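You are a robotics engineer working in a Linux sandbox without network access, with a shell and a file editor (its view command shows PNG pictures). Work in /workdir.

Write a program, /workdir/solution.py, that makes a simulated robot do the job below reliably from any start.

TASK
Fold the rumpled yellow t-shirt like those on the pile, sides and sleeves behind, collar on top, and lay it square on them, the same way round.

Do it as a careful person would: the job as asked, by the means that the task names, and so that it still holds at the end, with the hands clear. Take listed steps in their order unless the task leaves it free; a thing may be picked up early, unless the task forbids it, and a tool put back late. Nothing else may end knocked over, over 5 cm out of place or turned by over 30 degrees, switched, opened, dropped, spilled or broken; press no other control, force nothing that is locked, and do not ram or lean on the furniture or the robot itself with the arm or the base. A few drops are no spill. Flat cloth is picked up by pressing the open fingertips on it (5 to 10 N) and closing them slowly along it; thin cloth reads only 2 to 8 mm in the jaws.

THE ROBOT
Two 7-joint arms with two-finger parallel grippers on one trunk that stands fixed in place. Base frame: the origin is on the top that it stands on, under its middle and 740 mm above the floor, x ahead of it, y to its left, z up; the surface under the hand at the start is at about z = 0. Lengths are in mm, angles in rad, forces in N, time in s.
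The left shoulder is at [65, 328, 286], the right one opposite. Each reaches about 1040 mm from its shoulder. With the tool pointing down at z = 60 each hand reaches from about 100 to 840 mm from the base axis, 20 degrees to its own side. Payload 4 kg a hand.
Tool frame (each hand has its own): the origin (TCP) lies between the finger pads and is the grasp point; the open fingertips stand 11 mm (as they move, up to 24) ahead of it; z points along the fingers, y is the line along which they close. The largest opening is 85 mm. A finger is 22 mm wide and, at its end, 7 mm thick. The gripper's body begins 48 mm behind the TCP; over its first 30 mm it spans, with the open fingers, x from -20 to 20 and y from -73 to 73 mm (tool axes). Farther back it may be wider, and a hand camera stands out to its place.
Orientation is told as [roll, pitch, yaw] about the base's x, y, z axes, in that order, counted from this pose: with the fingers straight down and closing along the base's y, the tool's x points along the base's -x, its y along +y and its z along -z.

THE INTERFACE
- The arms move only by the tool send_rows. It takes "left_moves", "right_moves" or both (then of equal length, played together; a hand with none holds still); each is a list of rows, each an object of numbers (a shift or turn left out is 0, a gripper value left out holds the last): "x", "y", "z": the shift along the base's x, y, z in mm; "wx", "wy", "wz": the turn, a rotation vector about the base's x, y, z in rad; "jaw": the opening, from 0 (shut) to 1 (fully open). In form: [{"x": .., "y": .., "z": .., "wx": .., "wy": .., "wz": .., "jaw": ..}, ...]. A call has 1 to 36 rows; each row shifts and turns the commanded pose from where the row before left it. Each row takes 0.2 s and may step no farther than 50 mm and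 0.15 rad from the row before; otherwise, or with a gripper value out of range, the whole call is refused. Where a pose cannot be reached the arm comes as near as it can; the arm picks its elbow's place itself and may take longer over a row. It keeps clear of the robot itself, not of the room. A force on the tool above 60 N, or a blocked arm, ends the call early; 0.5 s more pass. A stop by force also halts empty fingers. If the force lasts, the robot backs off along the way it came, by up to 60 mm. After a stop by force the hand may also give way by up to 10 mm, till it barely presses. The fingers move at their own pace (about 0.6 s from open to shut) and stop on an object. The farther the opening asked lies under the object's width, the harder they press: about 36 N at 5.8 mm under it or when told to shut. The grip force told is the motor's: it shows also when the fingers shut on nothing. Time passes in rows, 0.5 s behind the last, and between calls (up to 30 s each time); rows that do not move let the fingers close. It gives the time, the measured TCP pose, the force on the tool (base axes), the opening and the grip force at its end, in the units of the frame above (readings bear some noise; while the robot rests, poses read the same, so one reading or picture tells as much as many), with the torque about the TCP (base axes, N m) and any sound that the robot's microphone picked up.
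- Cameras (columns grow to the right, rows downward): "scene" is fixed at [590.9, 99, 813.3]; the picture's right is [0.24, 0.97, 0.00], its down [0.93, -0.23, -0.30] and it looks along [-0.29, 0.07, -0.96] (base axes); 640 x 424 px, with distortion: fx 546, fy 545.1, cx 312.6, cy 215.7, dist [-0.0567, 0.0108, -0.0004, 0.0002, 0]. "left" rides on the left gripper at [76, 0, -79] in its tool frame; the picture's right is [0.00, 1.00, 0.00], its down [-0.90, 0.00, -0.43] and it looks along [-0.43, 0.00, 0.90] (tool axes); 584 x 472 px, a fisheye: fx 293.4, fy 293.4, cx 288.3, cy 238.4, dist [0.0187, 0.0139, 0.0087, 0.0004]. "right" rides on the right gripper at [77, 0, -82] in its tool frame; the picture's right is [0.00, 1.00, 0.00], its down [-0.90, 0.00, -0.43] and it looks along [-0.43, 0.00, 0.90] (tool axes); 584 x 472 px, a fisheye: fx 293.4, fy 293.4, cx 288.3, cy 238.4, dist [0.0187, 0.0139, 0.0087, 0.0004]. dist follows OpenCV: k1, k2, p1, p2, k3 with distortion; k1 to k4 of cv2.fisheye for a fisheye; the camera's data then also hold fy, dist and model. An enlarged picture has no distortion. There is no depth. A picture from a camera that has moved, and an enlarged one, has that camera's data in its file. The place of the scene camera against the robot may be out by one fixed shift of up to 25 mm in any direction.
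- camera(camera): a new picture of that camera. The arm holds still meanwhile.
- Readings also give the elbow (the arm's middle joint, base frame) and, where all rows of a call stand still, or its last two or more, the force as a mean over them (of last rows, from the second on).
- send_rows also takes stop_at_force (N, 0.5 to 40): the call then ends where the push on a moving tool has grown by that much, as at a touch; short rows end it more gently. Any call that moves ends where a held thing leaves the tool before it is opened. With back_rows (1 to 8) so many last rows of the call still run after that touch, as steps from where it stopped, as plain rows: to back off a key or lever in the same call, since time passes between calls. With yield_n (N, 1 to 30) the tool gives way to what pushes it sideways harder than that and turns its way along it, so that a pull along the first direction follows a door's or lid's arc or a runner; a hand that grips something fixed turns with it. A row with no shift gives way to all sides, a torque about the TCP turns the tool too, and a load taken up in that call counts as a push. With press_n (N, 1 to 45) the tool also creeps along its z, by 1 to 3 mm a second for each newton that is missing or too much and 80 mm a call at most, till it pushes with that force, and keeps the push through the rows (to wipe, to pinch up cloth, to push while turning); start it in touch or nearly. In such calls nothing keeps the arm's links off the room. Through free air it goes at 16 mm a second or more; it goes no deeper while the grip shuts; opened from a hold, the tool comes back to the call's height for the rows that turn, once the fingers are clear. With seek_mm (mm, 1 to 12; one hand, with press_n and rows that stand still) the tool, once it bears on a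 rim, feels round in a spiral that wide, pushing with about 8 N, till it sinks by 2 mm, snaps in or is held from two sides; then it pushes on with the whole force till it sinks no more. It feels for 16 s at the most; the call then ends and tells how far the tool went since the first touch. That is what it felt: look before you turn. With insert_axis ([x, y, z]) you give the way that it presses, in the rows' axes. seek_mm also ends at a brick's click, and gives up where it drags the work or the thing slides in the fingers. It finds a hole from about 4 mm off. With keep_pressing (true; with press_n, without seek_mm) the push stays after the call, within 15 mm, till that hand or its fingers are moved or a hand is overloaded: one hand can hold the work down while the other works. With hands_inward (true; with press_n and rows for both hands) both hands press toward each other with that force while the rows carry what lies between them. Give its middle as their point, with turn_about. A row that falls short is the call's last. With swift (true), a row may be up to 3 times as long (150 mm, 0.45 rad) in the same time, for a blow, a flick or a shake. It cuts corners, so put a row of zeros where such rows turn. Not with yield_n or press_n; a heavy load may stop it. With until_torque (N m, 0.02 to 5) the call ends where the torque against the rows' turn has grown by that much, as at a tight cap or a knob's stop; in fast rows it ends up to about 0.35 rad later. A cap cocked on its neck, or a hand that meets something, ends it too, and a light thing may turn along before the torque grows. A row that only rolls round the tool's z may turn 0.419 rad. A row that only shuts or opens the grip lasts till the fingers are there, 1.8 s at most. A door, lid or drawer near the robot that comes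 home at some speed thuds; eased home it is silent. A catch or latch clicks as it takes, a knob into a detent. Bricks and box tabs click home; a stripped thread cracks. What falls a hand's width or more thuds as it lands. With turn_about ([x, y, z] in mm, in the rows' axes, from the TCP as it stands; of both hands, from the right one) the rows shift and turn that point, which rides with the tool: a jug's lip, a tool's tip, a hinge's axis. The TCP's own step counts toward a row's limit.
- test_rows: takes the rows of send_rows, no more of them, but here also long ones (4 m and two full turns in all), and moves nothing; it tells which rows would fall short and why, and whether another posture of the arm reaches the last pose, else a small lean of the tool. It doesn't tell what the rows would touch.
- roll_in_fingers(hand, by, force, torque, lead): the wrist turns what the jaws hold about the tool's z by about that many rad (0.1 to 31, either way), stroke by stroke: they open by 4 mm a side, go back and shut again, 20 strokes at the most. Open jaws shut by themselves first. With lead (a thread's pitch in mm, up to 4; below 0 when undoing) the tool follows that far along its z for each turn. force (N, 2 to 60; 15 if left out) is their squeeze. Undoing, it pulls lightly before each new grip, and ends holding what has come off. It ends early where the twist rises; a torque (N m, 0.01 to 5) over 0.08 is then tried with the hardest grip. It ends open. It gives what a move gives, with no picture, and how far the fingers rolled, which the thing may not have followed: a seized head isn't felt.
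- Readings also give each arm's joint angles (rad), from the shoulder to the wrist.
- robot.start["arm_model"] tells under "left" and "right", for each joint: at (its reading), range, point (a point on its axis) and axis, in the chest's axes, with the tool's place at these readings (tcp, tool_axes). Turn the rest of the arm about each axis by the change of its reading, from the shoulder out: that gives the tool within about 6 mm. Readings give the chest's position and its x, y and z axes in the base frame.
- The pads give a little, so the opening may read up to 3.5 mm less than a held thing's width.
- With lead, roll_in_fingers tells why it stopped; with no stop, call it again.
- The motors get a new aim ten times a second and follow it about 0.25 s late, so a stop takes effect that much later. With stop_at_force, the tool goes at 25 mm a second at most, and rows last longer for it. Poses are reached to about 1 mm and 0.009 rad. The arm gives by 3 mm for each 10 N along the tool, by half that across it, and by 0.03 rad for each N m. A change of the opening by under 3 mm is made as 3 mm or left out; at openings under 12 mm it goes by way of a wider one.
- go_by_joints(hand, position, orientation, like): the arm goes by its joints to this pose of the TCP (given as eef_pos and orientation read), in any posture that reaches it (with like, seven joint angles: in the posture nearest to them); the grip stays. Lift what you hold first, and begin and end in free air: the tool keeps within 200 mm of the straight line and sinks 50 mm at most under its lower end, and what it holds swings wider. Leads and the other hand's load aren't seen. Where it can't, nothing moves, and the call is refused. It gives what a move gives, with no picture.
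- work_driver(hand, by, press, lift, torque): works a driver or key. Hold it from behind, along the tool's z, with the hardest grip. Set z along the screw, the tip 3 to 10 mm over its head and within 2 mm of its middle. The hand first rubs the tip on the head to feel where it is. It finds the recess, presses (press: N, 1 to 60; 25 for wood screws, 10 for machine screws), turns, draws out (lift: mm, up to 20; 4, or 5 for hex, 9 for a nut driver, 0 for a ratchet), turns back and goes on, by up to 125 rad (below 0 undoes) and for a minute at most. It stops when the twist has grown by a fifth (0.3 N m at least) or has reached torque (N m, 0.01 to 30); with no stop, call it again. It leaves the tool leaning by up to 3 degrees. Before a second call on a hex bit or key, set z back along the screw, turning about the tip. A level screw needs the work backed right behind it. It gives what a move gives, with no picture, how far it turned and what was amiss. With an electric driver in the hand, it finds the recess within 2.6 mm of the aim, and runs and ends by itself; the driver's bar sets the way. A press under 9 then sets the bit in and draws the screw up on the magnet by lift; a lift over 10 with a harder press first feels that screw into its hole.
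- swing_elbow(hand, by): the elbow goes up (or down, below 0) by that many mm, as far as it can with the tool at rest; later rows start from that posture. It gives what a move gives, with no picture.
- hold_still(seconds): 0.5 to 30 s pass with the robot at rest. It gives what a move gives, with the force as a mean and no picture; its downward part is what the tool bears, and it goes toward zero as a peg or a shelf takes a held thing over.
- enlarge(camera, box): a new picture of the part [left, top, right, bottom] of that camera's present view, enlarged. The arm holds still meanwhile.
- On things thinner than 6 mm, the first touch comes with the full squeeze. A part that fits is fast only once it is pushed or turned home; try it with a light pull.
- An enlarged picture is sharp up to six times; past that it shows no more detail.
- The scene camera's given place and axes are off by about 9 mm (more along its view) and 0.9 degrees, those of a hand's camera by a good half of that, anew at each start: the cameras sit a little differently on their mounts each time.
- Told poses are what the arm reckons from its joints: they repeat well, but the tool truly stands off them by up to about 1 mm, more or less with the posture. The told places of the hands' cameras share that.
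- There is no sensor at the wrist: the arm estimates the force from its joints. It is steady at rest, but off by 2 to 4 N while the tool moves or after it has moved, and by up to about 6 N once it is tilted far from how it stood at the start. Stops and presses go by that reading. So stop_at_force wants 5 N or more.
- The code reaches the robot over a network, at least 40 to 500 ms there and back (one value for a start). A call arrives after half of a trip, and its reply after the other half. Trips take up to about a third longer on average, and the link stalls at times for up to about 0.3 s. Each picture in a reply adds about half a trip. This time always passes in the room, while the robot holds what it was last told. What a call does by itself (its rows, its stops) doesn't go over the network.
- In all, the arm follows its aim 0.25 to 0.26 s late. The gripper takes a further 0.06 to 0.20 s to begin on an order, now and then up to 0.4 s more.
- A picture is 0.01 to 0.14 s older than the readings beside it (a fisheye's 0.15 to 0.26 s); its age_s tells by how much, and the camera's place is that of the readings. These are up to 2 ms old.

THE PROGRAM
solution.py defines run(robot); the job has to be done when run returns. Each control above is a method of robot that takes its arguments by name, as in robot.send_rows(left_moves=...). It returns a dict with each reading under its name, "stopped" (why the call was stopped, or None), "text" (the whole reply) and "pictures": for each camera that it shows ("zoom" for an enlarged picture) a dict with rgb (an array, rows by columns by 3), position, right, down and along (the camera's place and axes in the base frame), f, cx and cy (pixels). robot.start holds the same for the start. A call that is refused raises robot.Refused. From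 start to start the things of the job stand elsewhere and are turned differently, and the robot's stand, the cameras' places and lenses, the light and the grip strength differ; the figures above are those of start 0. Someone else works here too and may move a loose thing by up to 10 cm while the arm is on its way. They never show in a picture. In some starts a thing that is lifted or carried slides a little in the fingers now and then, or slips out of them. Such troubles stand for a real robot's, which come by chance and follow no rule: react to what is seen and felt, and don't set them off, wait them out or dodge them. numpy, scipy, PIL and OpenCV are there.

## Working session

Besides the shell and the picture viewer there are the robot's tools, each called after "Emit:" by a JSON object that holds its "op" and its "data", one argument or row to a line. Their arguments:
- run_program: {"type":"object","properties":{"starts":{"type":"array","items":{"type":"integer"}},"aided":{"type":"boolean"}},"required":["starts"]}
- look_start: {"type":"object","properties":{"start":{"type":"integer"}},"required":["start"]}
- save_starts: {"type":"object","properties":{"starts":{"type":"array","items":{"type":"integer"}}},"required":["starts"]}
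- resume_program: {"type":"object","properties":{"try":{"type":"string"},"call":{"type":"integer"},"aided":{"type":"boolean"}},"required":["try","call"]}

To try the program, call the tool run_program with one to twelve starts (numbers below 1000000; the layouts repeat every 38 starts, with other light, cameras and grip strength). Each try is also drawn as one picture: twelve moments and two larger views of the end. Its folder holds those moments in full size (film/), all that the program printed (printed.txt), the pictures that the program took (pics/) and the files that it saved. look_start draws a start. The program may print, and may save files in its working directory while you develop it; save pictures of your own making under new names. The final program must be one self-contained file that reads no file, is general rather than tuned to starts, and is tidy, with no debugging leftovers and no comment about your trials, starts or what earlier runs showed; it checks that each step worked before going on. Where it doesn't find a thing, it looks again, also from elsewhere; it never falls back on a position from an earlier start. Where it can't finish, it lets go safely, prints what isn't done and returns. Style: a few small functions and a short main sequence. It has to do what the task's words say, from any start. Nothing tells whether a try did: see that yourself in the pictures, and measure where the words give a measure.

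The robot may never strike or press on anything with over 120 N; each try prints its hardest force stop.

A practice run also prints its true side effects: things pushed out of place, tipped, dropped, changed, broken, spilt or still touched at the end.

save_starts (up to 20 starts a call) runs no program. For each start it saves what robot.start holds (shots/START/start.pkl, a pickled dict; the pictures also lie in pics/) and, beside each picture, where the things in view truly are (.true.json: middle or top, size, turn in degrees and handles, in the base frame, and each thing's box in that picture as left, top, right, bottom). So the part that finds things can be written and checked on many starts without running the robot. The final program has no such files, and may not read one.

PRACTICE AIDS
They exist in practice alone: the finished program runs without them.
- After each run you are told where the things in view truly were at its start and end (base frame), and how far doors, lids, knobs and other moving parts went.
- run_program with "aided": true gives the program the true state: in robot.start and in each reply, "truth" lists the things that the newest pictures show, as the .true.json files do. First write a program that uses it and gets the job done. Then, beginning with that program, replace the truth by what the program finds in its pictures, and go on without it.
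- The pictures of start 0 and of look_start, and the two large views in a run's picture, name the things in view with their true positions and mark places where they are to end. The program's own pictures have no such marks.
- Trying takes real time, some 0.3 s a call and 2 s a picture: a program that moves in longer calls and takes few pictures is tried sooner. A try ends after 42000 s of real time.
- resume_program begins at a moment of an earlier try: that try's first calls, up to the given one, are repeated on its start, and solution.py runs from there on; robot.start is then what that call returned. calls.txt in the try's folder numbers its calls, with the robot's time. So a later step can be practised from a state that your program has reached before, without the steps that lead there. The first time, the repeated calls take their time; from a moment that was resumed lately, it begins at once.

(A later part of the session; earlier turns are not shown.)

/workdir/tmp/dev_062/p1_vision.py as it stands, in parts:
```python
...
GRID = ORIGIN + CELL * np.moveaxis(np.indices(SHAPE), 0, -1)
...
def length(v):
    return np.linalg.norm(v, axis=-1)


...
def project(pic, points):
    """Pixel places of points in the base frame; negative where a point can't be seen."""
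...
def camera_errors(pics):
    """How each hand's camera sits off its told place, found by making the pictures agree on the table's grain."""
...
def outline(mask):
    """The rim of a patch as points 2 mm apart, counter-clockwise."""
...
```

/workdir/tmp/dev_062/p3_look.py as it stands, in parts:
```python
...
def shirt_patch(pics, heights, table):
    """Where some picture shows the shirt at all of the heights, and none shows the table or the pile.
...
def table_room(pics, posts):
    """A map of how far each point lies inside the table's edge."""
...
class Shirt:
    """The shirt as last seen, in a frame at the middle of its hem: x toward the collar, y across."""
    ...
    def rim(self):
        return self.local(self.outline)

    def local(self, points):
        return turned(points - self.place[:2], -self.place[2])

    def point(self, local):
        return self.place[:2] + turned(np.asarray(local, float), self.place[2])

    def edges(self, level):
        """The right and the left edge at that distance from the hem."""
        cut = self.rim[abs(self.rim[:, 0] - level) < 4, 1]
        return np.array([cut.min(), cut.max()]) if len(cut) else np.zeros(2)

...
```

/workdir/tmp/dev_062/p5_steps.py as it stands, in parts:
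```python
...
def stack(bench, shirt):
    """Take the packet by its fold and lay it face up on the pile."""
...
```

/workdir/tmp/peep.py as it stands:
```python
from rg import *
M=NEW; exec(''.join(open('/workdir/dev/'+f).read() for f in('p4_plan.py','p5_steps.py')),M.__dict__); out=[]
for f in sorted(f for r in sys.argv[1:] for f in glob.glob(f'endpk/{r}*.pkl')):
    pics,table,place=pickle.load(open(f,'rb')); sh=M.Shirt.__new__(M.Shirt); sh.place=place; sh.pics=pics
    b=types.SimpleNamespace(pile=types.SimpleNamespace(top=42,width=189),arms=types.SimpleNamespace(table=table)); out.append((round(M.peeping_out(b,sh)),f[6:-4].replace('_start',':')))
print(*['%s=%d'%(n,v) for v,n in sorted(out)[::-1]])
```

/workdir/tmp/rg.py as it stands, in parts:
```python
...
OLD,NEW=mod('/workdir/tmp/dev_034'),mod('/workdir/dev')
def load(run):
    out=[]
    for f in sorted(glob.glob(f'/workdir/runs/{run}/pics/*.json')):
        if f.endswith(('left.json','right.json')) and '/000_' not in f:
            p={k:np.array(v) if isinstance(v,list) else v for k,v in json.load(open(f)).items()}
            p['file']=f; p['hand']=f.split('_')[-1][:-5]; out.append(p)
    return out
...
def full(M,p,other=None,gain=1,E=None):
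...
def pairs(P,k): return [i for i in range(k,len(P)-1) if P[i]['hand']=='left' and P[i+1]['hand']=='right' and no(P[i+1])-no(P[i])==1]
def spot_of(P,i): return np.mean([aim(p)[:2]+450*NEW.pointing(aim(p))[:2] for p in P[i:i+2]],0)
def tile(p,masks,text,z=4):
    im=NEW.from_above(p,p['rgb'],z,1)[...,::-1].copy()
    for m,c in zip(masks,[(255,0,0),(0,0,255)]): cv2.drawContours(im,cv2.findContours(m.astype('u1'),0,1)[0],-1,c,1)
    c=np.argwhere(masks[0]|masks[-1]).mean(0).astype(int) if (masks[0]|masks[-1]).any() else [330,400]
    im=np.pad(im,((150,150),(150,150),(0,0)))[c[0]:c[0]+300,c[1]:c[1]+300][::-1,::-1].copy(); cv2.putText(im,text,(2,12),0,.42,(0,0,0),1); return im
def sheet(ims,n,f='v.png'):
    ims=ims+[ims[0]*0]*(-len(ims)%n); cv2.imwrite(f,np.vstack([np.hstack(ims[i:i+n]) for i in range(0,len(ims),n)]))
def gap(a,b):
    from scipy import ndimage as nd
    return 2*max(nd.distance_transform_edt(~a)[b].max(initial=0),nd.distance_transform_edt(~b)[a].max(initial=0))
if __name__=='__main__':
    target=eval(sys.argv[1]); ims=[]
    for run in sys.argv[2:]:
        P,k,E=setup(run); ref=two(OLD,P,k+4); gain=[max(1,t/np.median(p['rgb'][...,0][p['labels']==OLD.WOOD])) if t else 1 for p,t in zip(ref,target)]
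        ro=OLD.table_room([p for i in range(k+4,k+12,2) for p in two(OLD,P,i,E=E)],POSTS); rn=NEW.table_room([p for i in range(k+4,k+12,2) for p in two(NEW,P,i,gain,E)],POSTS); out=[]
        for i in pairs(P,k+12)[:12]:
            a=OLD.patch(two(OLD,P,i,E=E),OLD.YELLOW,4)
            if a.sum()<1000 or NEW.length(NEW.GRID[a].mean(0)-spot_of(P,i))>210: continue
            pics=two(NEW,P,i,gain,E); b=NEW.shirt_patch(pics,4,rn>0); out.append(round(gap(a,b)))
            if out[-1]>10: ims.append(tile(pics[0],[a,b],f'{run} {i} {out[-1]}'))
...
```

Emit:
{"op": "run_program", "data": {
  "starts": [801,808,810,820,811,822,823,825,812,819,827,816]
}}

```text
start 801: the program ran to its end; ended at 290 s after 118 calls; force stops 0; side effects: none; picture: runs/062_start801/film.png
truly, at the start (base frame, mm): yellow t-shirt middle [535.0, -74.0, 32.0], its own corners (two of the hem, then the upper outer ends) [[487.0, -11.0, 1.0], [534.0, -67.0, 1.0], [480.0, -170.0, 1.0], [568.0, 14.0, 1.0]], the middle of its top edge [563.0, -157.0, 5.0], 21% lying open; folded green t-shirt middle [752.0, 205.0, 31.0], turned 46.0 degrees; folded blue t-shirt middle [750.0, 218.0, 10.0], turned 44.0 degrees
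truly, at the end (base frame, mm): yellow t-shirt middle [768.0, 188.0, 57.0], its own corners (two of the hem, then the upper outer ends) [[678.0, 198.0, 45.0], [760.0, 263.0, 46.0], [789.0, 258.0, 61.0], [725.0, 194.0, 62.0]], the middle of its top edge [676.0, 279.0, 43.0], 31% lying open

start 808: the program ran to its end; ended at 356 s after 119 calls; force stops 0; side effects: none; picture: runs/062_start808/film.png
truly, at the start (base frame, mm): yellow t-shirt middle [622.0, 6.0, 32.0], its own corners (two of the hem, then the upper outer ends) [[574.0, 69.0, 1.0], [621.0, 13.0, 1.0], [567.0, -90.0, 1.0], [655.0, 94.0, 1.0]], the middle of its top edge [649.0, -77.0, 5.0], 21% lying open
truly, at the end (base frame, mm): yellow t-shirt middle [844.0, 257.0, 56.0], its own corners (two of the hem, then the upper outer ends) [[774.0, 264.0, 49.0], [848.0, 343.0, 50.0], [860.0, 306.0, 54.0], [804.0, 258.0, 55.0]], the middle of its top edge [747.0, 348.0, 43.0], 32% lying open

start 810: the program ran to its end; ended at 336 s after 137 calls; force stops 0; side effects: none; picture: runs/062_start810/film.png
truly, at the start (base frame, mm): yellow t-shirt middle [568.0, -3.0, 32.0], its own corners (two of the hem, then the upper outer ends) [[507.0, 47.0, 1.0], [565.0, 4.0, 1.0], [537.0, -109.0, 1.0], [580.0, 91.0, 1.0]], the middle of its top edge [614.0, -76.0, 5.0], 20% lying open
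truly, at the end (base frame, mm): yellow t-shirt middle [846.0, 180.0, 54.0], its own corners (two of the hem, then the upper outer ends) [[759.0, 156.0, 55.0], [867.0, 256.0, 46.0], [857.0, 269.0, 48.0], [808.0, 167.0, 56.0]], the middle of its top edge [739.0, 272.0, 43.0], 33% lying open

start 820: the program ran to its end; ended at 677 s after 266 calls; force stops 0; side effects: none; picture: runs/062_start820/film.png
truly, at the start (base frame, mm): yellow t-shirt middle [495.0, 66.0, 32.0], its own corners (two of the hem, then the upper outer ends) [[420.0, 93.0, 1.0], [490.0, 72.0, 1.0], [501.0, -44.0, 1.0], [475.0, 159.0, 1.0]], the middle of its top edge [563.0, 12.0, 5.0], 21% lying open; folded green t-shirt middle [752.0, 276.0, 31.0], turned 46.0 degrees; folded blue t-shirt middle [750.0, 289.0, 10.0], turned 44.0 degrees
truly, at the end (base frame, mm): yellow t-shirt middle [755.0, 267.0, 54.0], its own corners (two of the hem, then the upper outer ends) [[676.0, 256.0, 57.0], [756.0, 368.0, 49.0], [769.0, 314.0, 54.0], [720.0, 264.0, 49.0]], the middle of its top edge [660.0, 352.0, 39.0], 33% lying open

start 811: the program ran to its end; ended at 311 s after 124 calls; force stops 0; side effects: none; picture: runs/062_start811/film.png
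truly, at the start (base frame, mm): yellow t-shirt middle [541.0, -187.0, 32.0], its own corners (two of the hem, then the upper outer ends) [[511.0, -113.0, 1.0], [542.0, -179.0, 1.0], [463.0, -265.0, 1.0], [596.0, -110.0, 1.0]], the middle of its top edge [546.0, -273.0, 5.0], 21% lying open
truly, at the end (base frame, mm): yellow t-shirt middle [880.0, -204.0, 56.0], its own corners (two of the hem, then the upper outer ends) [[819.0, -141.0, 50.0], [948.0, -134.0, 48.0], [944.0, -169.0, 56.0], [818.0, -186.0, 58.0]], the middle of its top edge [860.0, -74.0, 43.0], 31% lying open

start 822: the program ran to its end; ended at 335 s after 133 calls; force stops 0; side effects: none; picture: runs/062_start822/film.png
truly, at the start (base frame, mm): yellow t-shirt middle [602.0, -162.0, 32.0], its own corners (two of the hem, then the upper outer ends) [[569.0, -90.0, 1.0], [603.0, -155.0, 1.0], [528.0, -244.0, 1.0], [654.0, -83.0, 1.0]], the middle of its top edge [611.0, -248.0, 5.0], 21% lying open
truly, at the end (base frame, mm): yellow t-shirt middle [983.0, -209.0, 55.0], its own corners (two of the hem, then the upper outer ends) [[898.0, -142.0, 45.0], [1082.0, -186.0, 7.0], [1053.0, -144.0, 43.0], [949.0, -182.0, 55.0]], the middle of its top edge [985.0, -69.0, 42.0], 33% lying open

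start 823: the program ran to its end; ended at 331 s after 124 calls; force stops 0; side effects: none; picture: runs/062_start823/film.png
truly, at the start (base frame, mm): yellow t-shirt middle [460.0, -14.0, 32.0], its own corners (two of the hem, then the upper outer ends) [[409.0, 47.0, 1.0], [459.0, -6.0, 1.0], [411.0, -113.0, 1.0], [489.0, 76.0, 1.0]], the middle of its top edge [493.0, -94.0, 5.0], 21% lying open; folded green t-shirt middle [681.0, 276.0, 31.0], turned 46.0 degrees; folded blue t-shirt middle [679.0, 289.0, 10.0], turned 44.0 degrees
truly, at the end (base frame, mm): yellow t-shirt middle [691.0, 270.0, 55.0], its own corners (two of the hem, then the upper outer ends) [[605.0, 276.0, 47.0], [686.0, 350.0, 51.0], [677.0, 287.0, 56.0], [688.0, 299.0, 65.0]], the middle of its top edge [594.0, 357.0, 37.0], 31% lying open

start 825: the program ran to its end; ended at 308 s after 115 calls; force stops 0; side effects: none; picture: runs/062_start825/film.png
truly, at the start (base frame, mm): yellow t-shirt middle [407.0, -65.0, 32.0], its own corners (two of the hem, then the upper outer ends) [[365.0, 3.0, 1.0], [407.0, -57.0, 1.0], [345.0, -156.0, 1.0], [448.0, 21.0, 1.0]], the middle of its top edge [428.0, -149.0, 5.0], 20% lying open; folded green t-shirt middle [681.0, 205.0, 31.0], turned 46.0 degrees; folded blue t-shirt middle [679.0, 218.0, 10.0], turned 44.0 degrees
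truly, at the end (base frame, mm): yellow t-shirt middle [687.0, 190.0, 55.0], its own corners (two of the hem, then the upper outer ends) [[592.0, 198.0, 47.0], [679.0, 261.0, 46.0], [704.0, 263.0, 61.0], [647.0, 187.0, 52.0]], the middle of its top edge [587.0, 276.0, 41.0], 32% lying open

start 812: the program ran to its end; ended at 443 s after 168 calls; force stops 0; side effects: none; picture: runs/062_start812/film.png
truly, at the start (base frame, mm): yellow t-shirt middle [424.0, 80.0, 32.0], its own corners (two of the hem, then the upper outer ends) [[359.0, 126.0, 1.0], [421.0, 87.0, 1.0], [402.0, -28.0, 1.0], [428.0, 175.0, 1.0]], the middle of its top edge [476.0, 11.0, 5.0], 20% lying open; folded green t-shirt middle [681.0, 276.0, 31.0], turned 46.0 degrees; folded blue t-shirt middle [679.0, 289.0, 10.0], turned 44.0 degrees
truly, at the end (base frame, mm): yellow t-shirt middle [695.0, 273.0, 55.0], its own corners (two of the hem, then the upper outer ends) [[591.0, 270.0, 47.0], [686.0, 363.0, 47.0], [695.0, 303.0, 55.0], [618.0, 281.0, 48.0]], the middle of its top edge [623.0, 381.0, 41.0], 31% lying open

start 819: the program ran to its end; ended at 334 s after 131 calls; force stops 0; side effects: none; picture: runs/062_start819/film.png
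truly, at the start (base frame, mm): yellow t-shirt middle [405.0, 216.0, 32.0], its own corners (two of the hem, then the upper outer ends) [[357.0, 279.0, 1.0], [405.0, 224.0, 1.0], [351.0, 120.0, 1.0], [438.0, 305.0, 1.0]], the middle of its top edge [434.0, 134.0, 5.0], 20% lying open; folded green t-shirt middle [681.0, 417.0, 31.0], turned 46.0 degrees; folded blue t-shirt middle [679.0, 430.0, 10.0], turned 44.0 degrees
truly, at the end (base frame, mm): yellow t-shirt middle [690.0, 406.0, 54.0], its own corners (two of the hem, then the upper outer ends) [[604.0, 401.0, 52.0], [720.0, 538.0, 12.0], [684.0, 474.0, 50.0], [632.0, 372.0, 55.0]], the middle of its top edge [587.0, 476.0, 43.0], 33% lying open

start 827: the program ran to its end; ended at 325 s after 133 calls; force stops 0; side effects: none; picture: runs/062_start827/film.png
truly, at the start (base frame, mm): yellow t-shirt middle [464.0, -79.0, 32.0], its own corners (two of the hem, then the upper outer ends) [[385.0, -74.0, 1.0], [458.0, -75.0, 1.0], [501.0, -183.0, 1.0], [419.0, 4.0, 1.0]], the middle of its top edge [545.0, -112.0, 5.0], 21% lying open; folded green t-shirt middle [437.0, 327.0, 31.0], turned 91.0 degrees; folded blue t-shirt middle [426.0, 334.0, 10.0], turned 89.0 degrees
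truly, at the end (base frame, mm): yellow t-shirt middle [447.0, 324.0, 55.0], its own corners (two of the hem, then the upper outer ends) [[384.0, 281.0, 48.0], [384.0, 362.0, 47.0], [422.0, 352.0, 56.0], [416.0, 278.0, 57.0]], the middle of its top edge [319.0, 318.0, 41.0], 31% lying open; folded green t-shirt middle [437.0, 327.0, 31.0], turned 91.0 degrees; folded blue t-shirt middle [426.0, 334.0, 10.0], turned 89.0 degrees

start 816: the program ran to its end; ended at 361 s after 137 calls; force stops 0; side effects: none; picture: runs/062_start816/film.png
truly, at the start (base frame, mm): yellow t-shirt middle [205.0, 72.0, 32.0], its own corners (two of the hem, then the upper outer ends) [[129.0, 96.0, 1.0], [200.0, 78.0, 1.0], [215.0, -38.0, 1.0], [181.0, 164.0, 1.0]], the middle of its top edge [275.0, 20.0, 5.0], 21% lying open; folded green t-shirt middle [469.0, 276.0, 31.0], turned 46.0 degrees; folded blue t-shirt middle [467.0, 289.0, 10.0], turned 44.0 degrees
truly, at the end (base frame, mm): yellow t-shirt middle [487.0, 258.0, 54.0], its own corners (two of the hem, then the upper outer ends) [[406.0, 265.0, 49.0], [487.0, 344.0, 47.0], [487.0, 345.0, 56.0], [439.0, 312.0, 53.0]], the middle of its top edge [386.0, 344.0, 43.0], 32% lying open; folded green t-shirt middle [469.0, 276.0, 31.0], turned 46.0 degrees; folded blue t-shirt middle [467.0, 289.0, 10.0], turned 44.0 degrees
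```

```bash
cd /workdir; grep -n '#D\|CFG\|log(' solution.py; grep . runs/062_start*/printed.txt; cd tmp; python3 jut.py 062 >/dev/null 2>&1; python3 peep.py 062; python3 judge.py 062
```

```text
86:    view = np.log(from_above(pic, pic['rgb'].mean(-1, 'f4'), 0, cv2.INTER_LINEAR) + 10)
062:819=16 062:812=12 062:816=8 062:810=7 062:822=6 062:811=6 062:823=3 062:820=3 062:808=3 062:827=2 062:825=2 062:801=2
801 L3 size 183 x 239 | edges off: sides   8   2 fold -16 collar  -5 | worst point outside  17 | loose  3
808 L10 size 192 x 238 | edges off: sides  -1   2 fold -16 collar  -7 | worst point outside  16 | loose  4
810 L12 size 193 x 246 | edges off: sides   3   7 fold -21 collar  -4 | worst point outside  26 | loose  5
811 L13 size 176 x 222 | edges off: sides   7  -6 fold  -0 collar  -8 | worst point outside   9 | loose 11
812 L14 size 188 x 227 | edges off: sides  -5  -6 fold   1 collar  -0 | worst point outside   9 | loose  5
816 L18 size 190 x 229 | edges off: sides   5   6 fold -10 collar -10 | worst point outside  17 | loose  9
819 L21 size 184 x 226 | edges off: sides   9   4 fold   1 collar  -2 | worst point outside  17 | loose  7
820 L22 size 195 x 223 | edges off: sides   1   7 fold   3 collar  -3 | worst point outside  17 | loose  7
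822 L24 size 178 x 228 | edges off: sides   6  -5 fold  -8 collar  -8 | worst point outside  18 | loose 10
823 L25 size 178 x 228 | edges off: sides   4  -7 fold   0 collar  -0 | worst point outside   5 | loose  8
825 L27 size 191 x 234 | edges off: sides   9  11 fold  -8 collar  -3 | worst point outside  16 | loose  3
827 L29 size 183 x 233 | edges off: sides   8   2 fold   4 collar   8 | worst point outside   8 | loose  4
```

View /workdir/tmp/v.png

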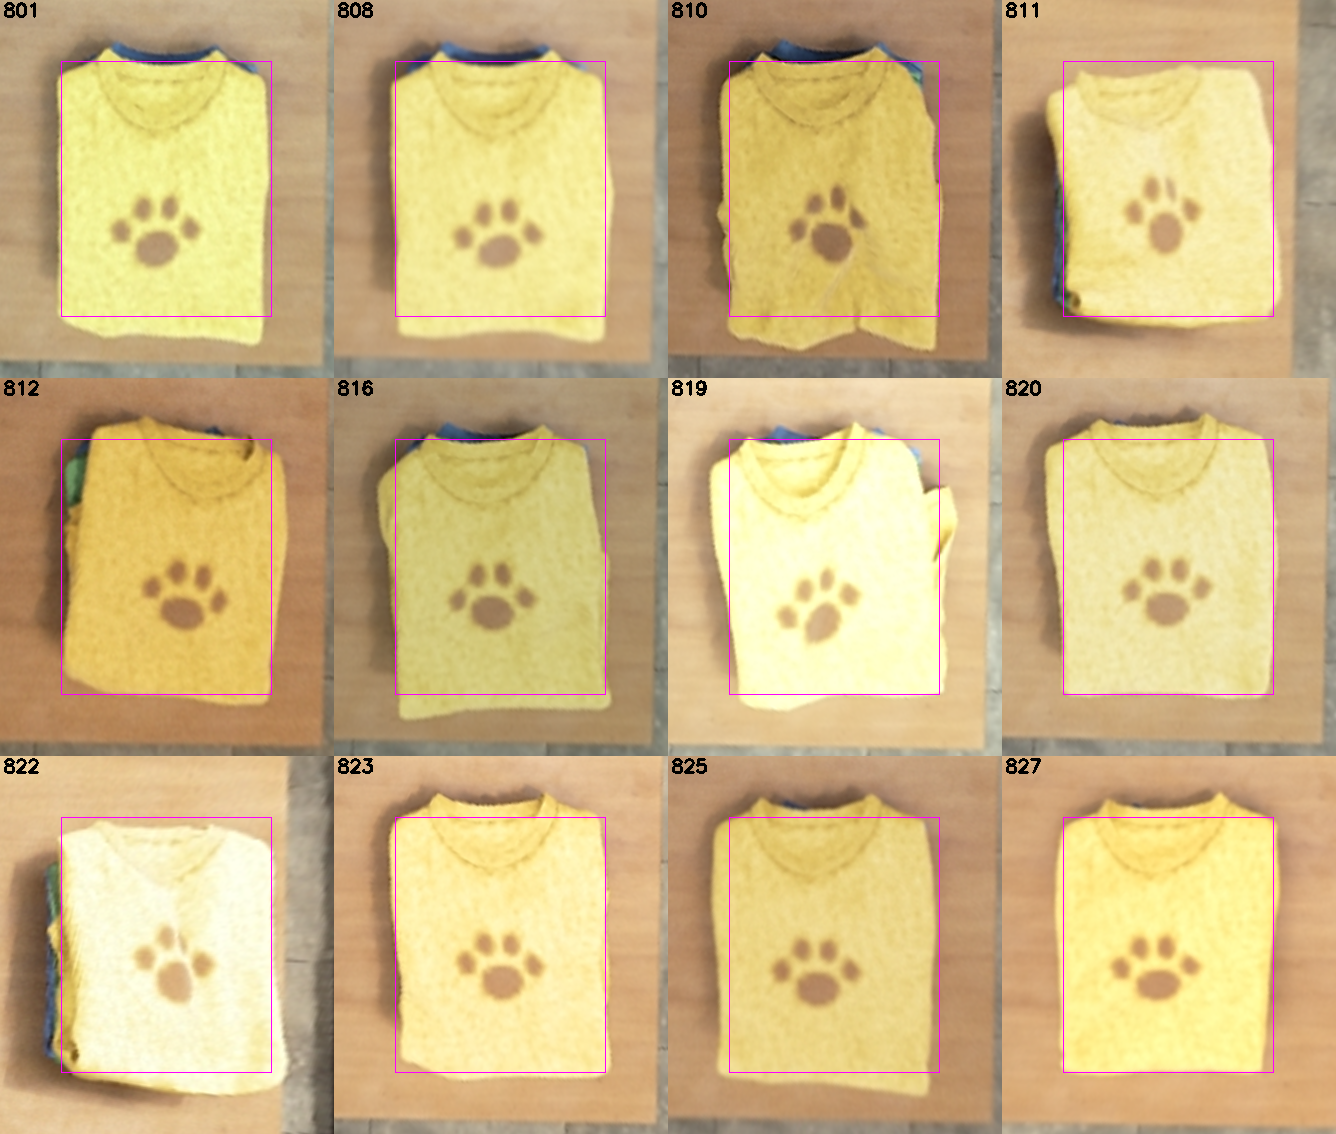

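```bash
cd /workdir/tmp; python3 before.py 062 819 822 812 810 801 823 808 825 827
```

```text
(no output)
```

View /workdir/tmp/v.png

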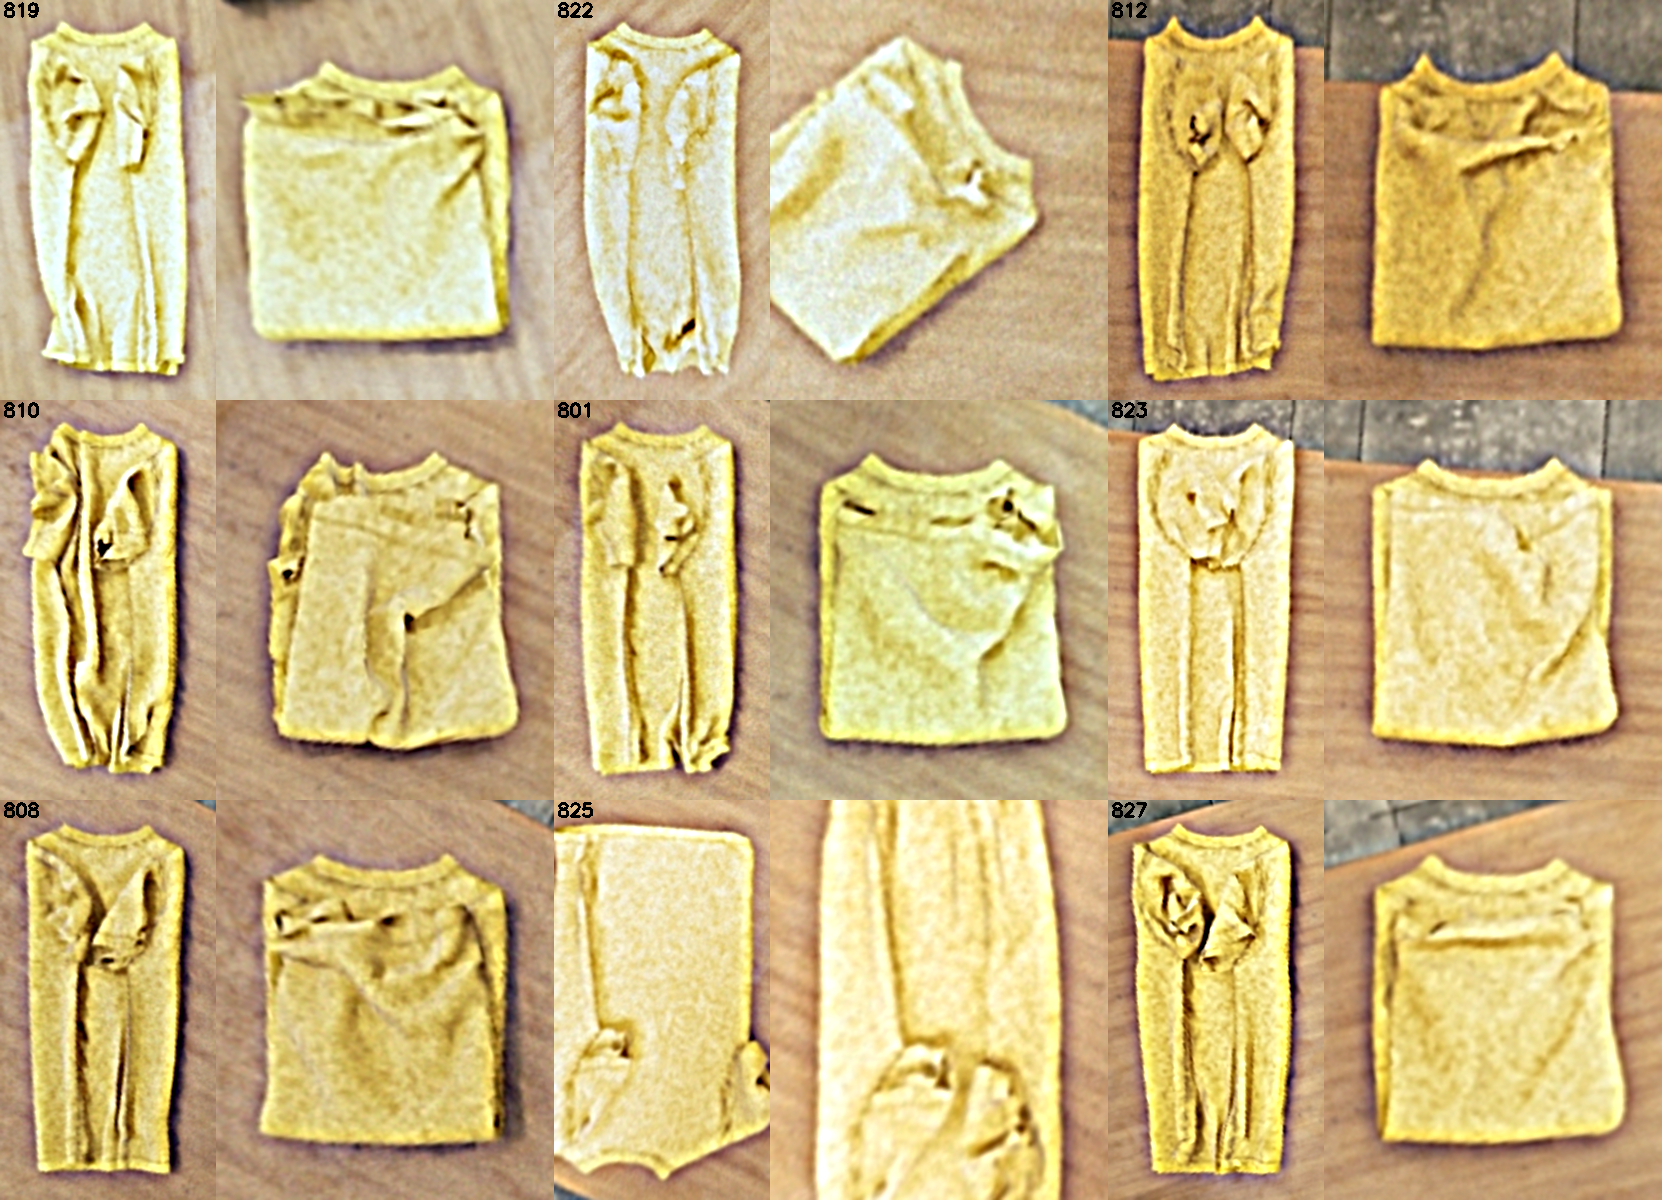

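```bash
cd /workdir/tmp; cat > allv.py <<'E'
import sys; from rg import *
ims=[]
for run in sys.argv[1:]:
    M=NEW; P=load(run); k=next(i for i in range(len(P)) if P[i]['hand']==P[i+1]['hand']=='left')
    E=M.camera_errors([full(M,p) for p in P[k:k+4]]+[p for i in range(k+4,k+12,2) for p in two(M,P,i)])
    tab=M.table_room([p for i in range(k+4,k+12,2) for p in two(M,P,i,E=E)],POSTS)>0
    for i in pairs(P,k+12):
        pics=two(M,P,i,E=E); m=M.shirt_patch(pics,8,tab)
        if m.sum()>1000 and M.length(M.GRID[m].mean(0)-spot_of(P,i))<200: ims.append(cv2.resize(tile(pics[0],[m],f'{run[-3:]} {no(P[i])}'),(196,196),interpolation=cv2.INTER_AREA))
sheet(ims,8,'w.png')
E
python3 allv.py 062_start820 062_start812
```

```text
(no output)
```

View /workdir/tmp/w.png

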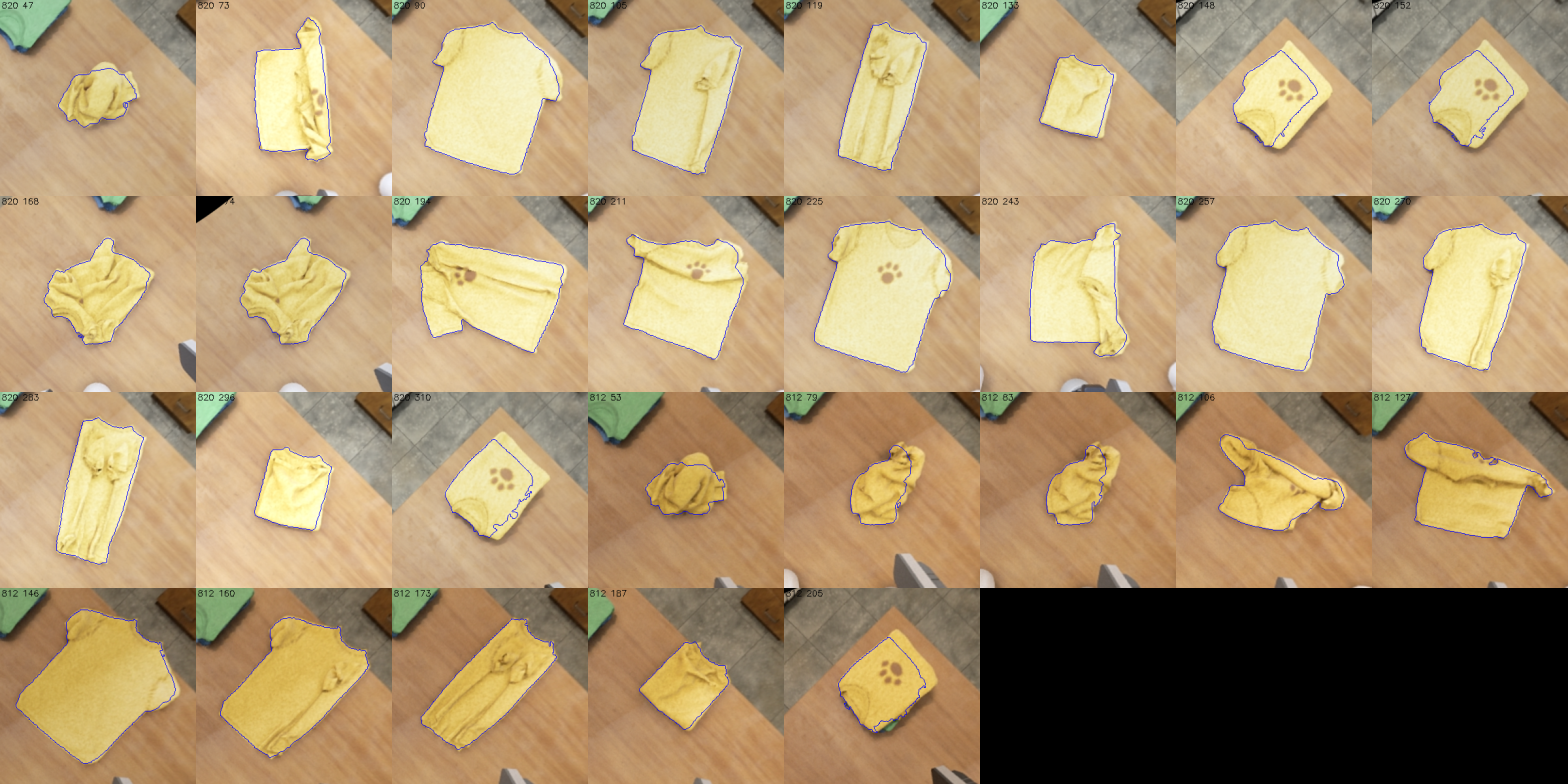

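```bash
cd /workdir/tmp; cat > neck.py <<'E'
from rg import *
M=NEW
T={760:(210,327),761:(419,321),764:(467,371),773:(855,-71),782:(646,331),788:(189,355),789:(332,314),790:(374,356),791:(477,361),793:(212,324),794:(469,489),796:(371,369),
801:(676,279),808:(747,348),810:(739,272),820:(660,352),811:(860,-74),822:(985,-69),823:(594,357),825:(587,276),812:(623,381),819:(587,476),827:(319,318),816:(386,344)}
rest=[]
for f in sorted(f for r in ('038','049','052','055','056','062') for f in glob.glob(f'endpk/{r}*.pkl')):
    pics,table,place=pickle.load(open(f,'rb')); sh=M.Shirt.__new__(M.Shirt); sh.place=place; s=int(f[15:-4])
    sh.outline=M.outline(M.shirt_patch(pics,np.array([46,68]),table)); rim=sh.rim; mid=np.median([sh.edges(l) for l in range(-70,61,10)],0).mean()
    a=rim[[np.argmax(np.where(abs(rim[:,1]-55*side)<40,rim[:,0],0)) for side in (-1,1)]].mean(0)[1]
    b=np.mean([sh.edges(l) for l in (70,80)]); c=np.mean([sh.edges(l) for l in (-90,-80,-70)])
    if s in T: print(s,'true neck %4.0f | peaks %4.0f shoulders %4.0f skew %4.0f'%(sh.local(np.array(T[s]))[1]-mid,a-mid,b-mid,b-c))
    else: rest.append('%d:%.0f,%.0f'%(s,a-mid,b-c))
print(*rest)
E
python3 neck.py
```

```text
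760 true neck   -4 | peaks  -10 shoulders   -1 skew   -3
761 true neck   -1 | peaks   15 shoulders    3 skew    3
764 true neck   -3 | peaks    6 shoulders    4 skew    9
773 true neck   12 | peaks   18 shoulders    4 skew   10
782 true neck   23 | peaks  -12 shoulders   17 skew   23
788 true neck    4 | peaks    1 shoulders    2 skew    3
789 true neck   -4 | peaks   12 shoulders    6 skew   15
790 true neck   12 | peaks   -7 shoulders   10 skew   15
791 true neck    8 | peaks   16 shoulders    9 skew   10
793 true neck   -4 | peaks   -9 shoulders   -1 skew   -1
794 true neck  -20 | peaks   12 shoulders   -6 skew   -7
796 true neck    6 | peaks   24 shoulders    6 skew    6
801 true neck   -7 | peaks   13 shoulders    3 skew    4
808 true neck   -0 | peaks   20 shoulders    9 skew   12
810 true neck    5 | peaks   23 shoulders    9 skew   11
811 true neck   13 | peaks   16 shoulders   12 skew   17
812 true neck  -31 | peaks   26 shoulders   -1 skew   -6
816 true neck    3 | peaks   14 shoulders    8 skew   12
819 true neck   15 | peaks  -17 shoulders   15 skew   23
820 true neck    5 | peaks    3 shoulders    9 skew   10
822 true neck  -12 | peaks   14 shoulders   -1 skew    4
823 true neck    2 | peaks   24 shoulders    7 skew   12
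825 true neck    3 | peaks   24 shoulders    6 skew    7
827 true neck    2 | peaks   15 shoulders    1 skew    2
412:15,4 413:-2,9 414:12,14 415:14,11 416:13,6 417:6,6 418:7,10 419:15,12 420:10,8 421:15,5 422:10,3 423:16,13 1034:10,1 1050:-6,-2 1058:16,4 424:-9,-1 425:8,-4 427:15,4 429:3,12 432:14,15 433:4,3 434:10,10 436:6,9 545:20,7 435:25,11 437:-6,2 438:6,10 439:10,5 441:16,4 443:-6,12 444:1,3 580:-11,18 582:10,-6 583:9,9 594:27,15 621:20,-5 610:-1,15 611:23,7 613:18,13 622:22,4 626:6,16 628:22,12 635:21,14 640:11,3 648:-17,19 664:3,3 666:15,12 704:18,8
```

```bash
cd /workdir/tmp; python3 - <<'E'
s=open('neck.py').read()
s=s[:s.index("    a=rim[[")]+'''    from scipy import ndimage as nd
    g=np.stack(np.meshgrid(np.arange(30.,106),np.arange(-100.,101),indexing='ij'),-1); W=np.dstack([sh.point(g),np.full(g.shape[:2],60)]); r=[]; tot=0
    for pic in pics:
        uv=M.project(pic,W); im=cv2.remap(pic['rgb'].mean(-1,'f4'),*uv,1); ins=nd.binary_erosion(np.isin(cv2.remap(pic['labels'],*uv,0),(M.YELLOW,M.GLARE)),iterations=5,border_value=1)
        im=nd.gaussian_filter(im,1); seams=np.sqrt(nd.black_tophat(im,11))*ins; seams=(seams-seams[ins].mean())*ins if ins.any() else seams
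        c=sum(np.convolve(q,q) for q in seams)[100:301]; tot=tot+c; r.append(np.argmax(c)/2-50-mid)
    a=np.argmax(tot)/2-50-mid
    if s in T: print(s,'true neck %4.0f | both %4.0f | each %4.0f %4.0f'%(sh.local(np.array(T[s]))[1]-mid,a,*r))
    else: rest.append('%d:%.0f'%(s,a))
print(*rest)
'''
open('neck2.py','w').write(s); exec(s)
E
```

```text
760 true neck   -4 | both    1 | each    2    1
761 true neck   -1 | both    0 | each   -0    4
764 true neck   -3 | both    8 | each    7   22
773 true neck   12 | both   20 | each   21   40
782 true neck   23 | both   25 | each   26   23
788 true neck    4 | both    9 | each    8    9
789 true neck   -4 | both    5 | each    8    4
790 true neck   12 | both   19 | each   19   32
791 true neck    8 | both   15 | each   14   30
793 true neck   -4 | both   -1 | each   -1   -0
794 true neck  -20 | both  -16 | each  -17   -2
796 true neck    6 | both   11 | each   11   15
801 true neck   -7 | both    1 | each    0    4
808 true neck   -0 | both    5 | each    3    8
810 true neck    5 | both   10 | each   10   15
811 true neck   13 | both   25 | each   25   24
812 true neck  -31 | both  -34 | each  -34    2
816 true neck    3 | both   10 | each    8   11
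819 true neck   15 | both   24 | each   24   -6
820 true neck    5 | both    5 | each    6   20
822 true neck  -12 | both   14 | each   15   -3
823 true neck    2 | both    7 | each    7   12
825 true neck    3 | both    9 | each    9   14
827 true neck    2 | both   13 | each    8   13
412:-0 413:12 414:10 415:9 416:12 417:-3 418:20 419:12 420:3 421:-5 422:9 423:9 1034:-6 1050:-6 1058:2 424:6 425:-9 427:10 429:3 432:5 433:14 434:8 436:-3 545:17 435:13 437:1 438:-5 439:-7 441:0 443:9 444:-1 580:13 582:-5 583:2 594:12 621:-3 610:19 611:8 613:10 622:10 626:0 628:14 635:15 640:-2 648:28 664:-0 666:8 704:13
```

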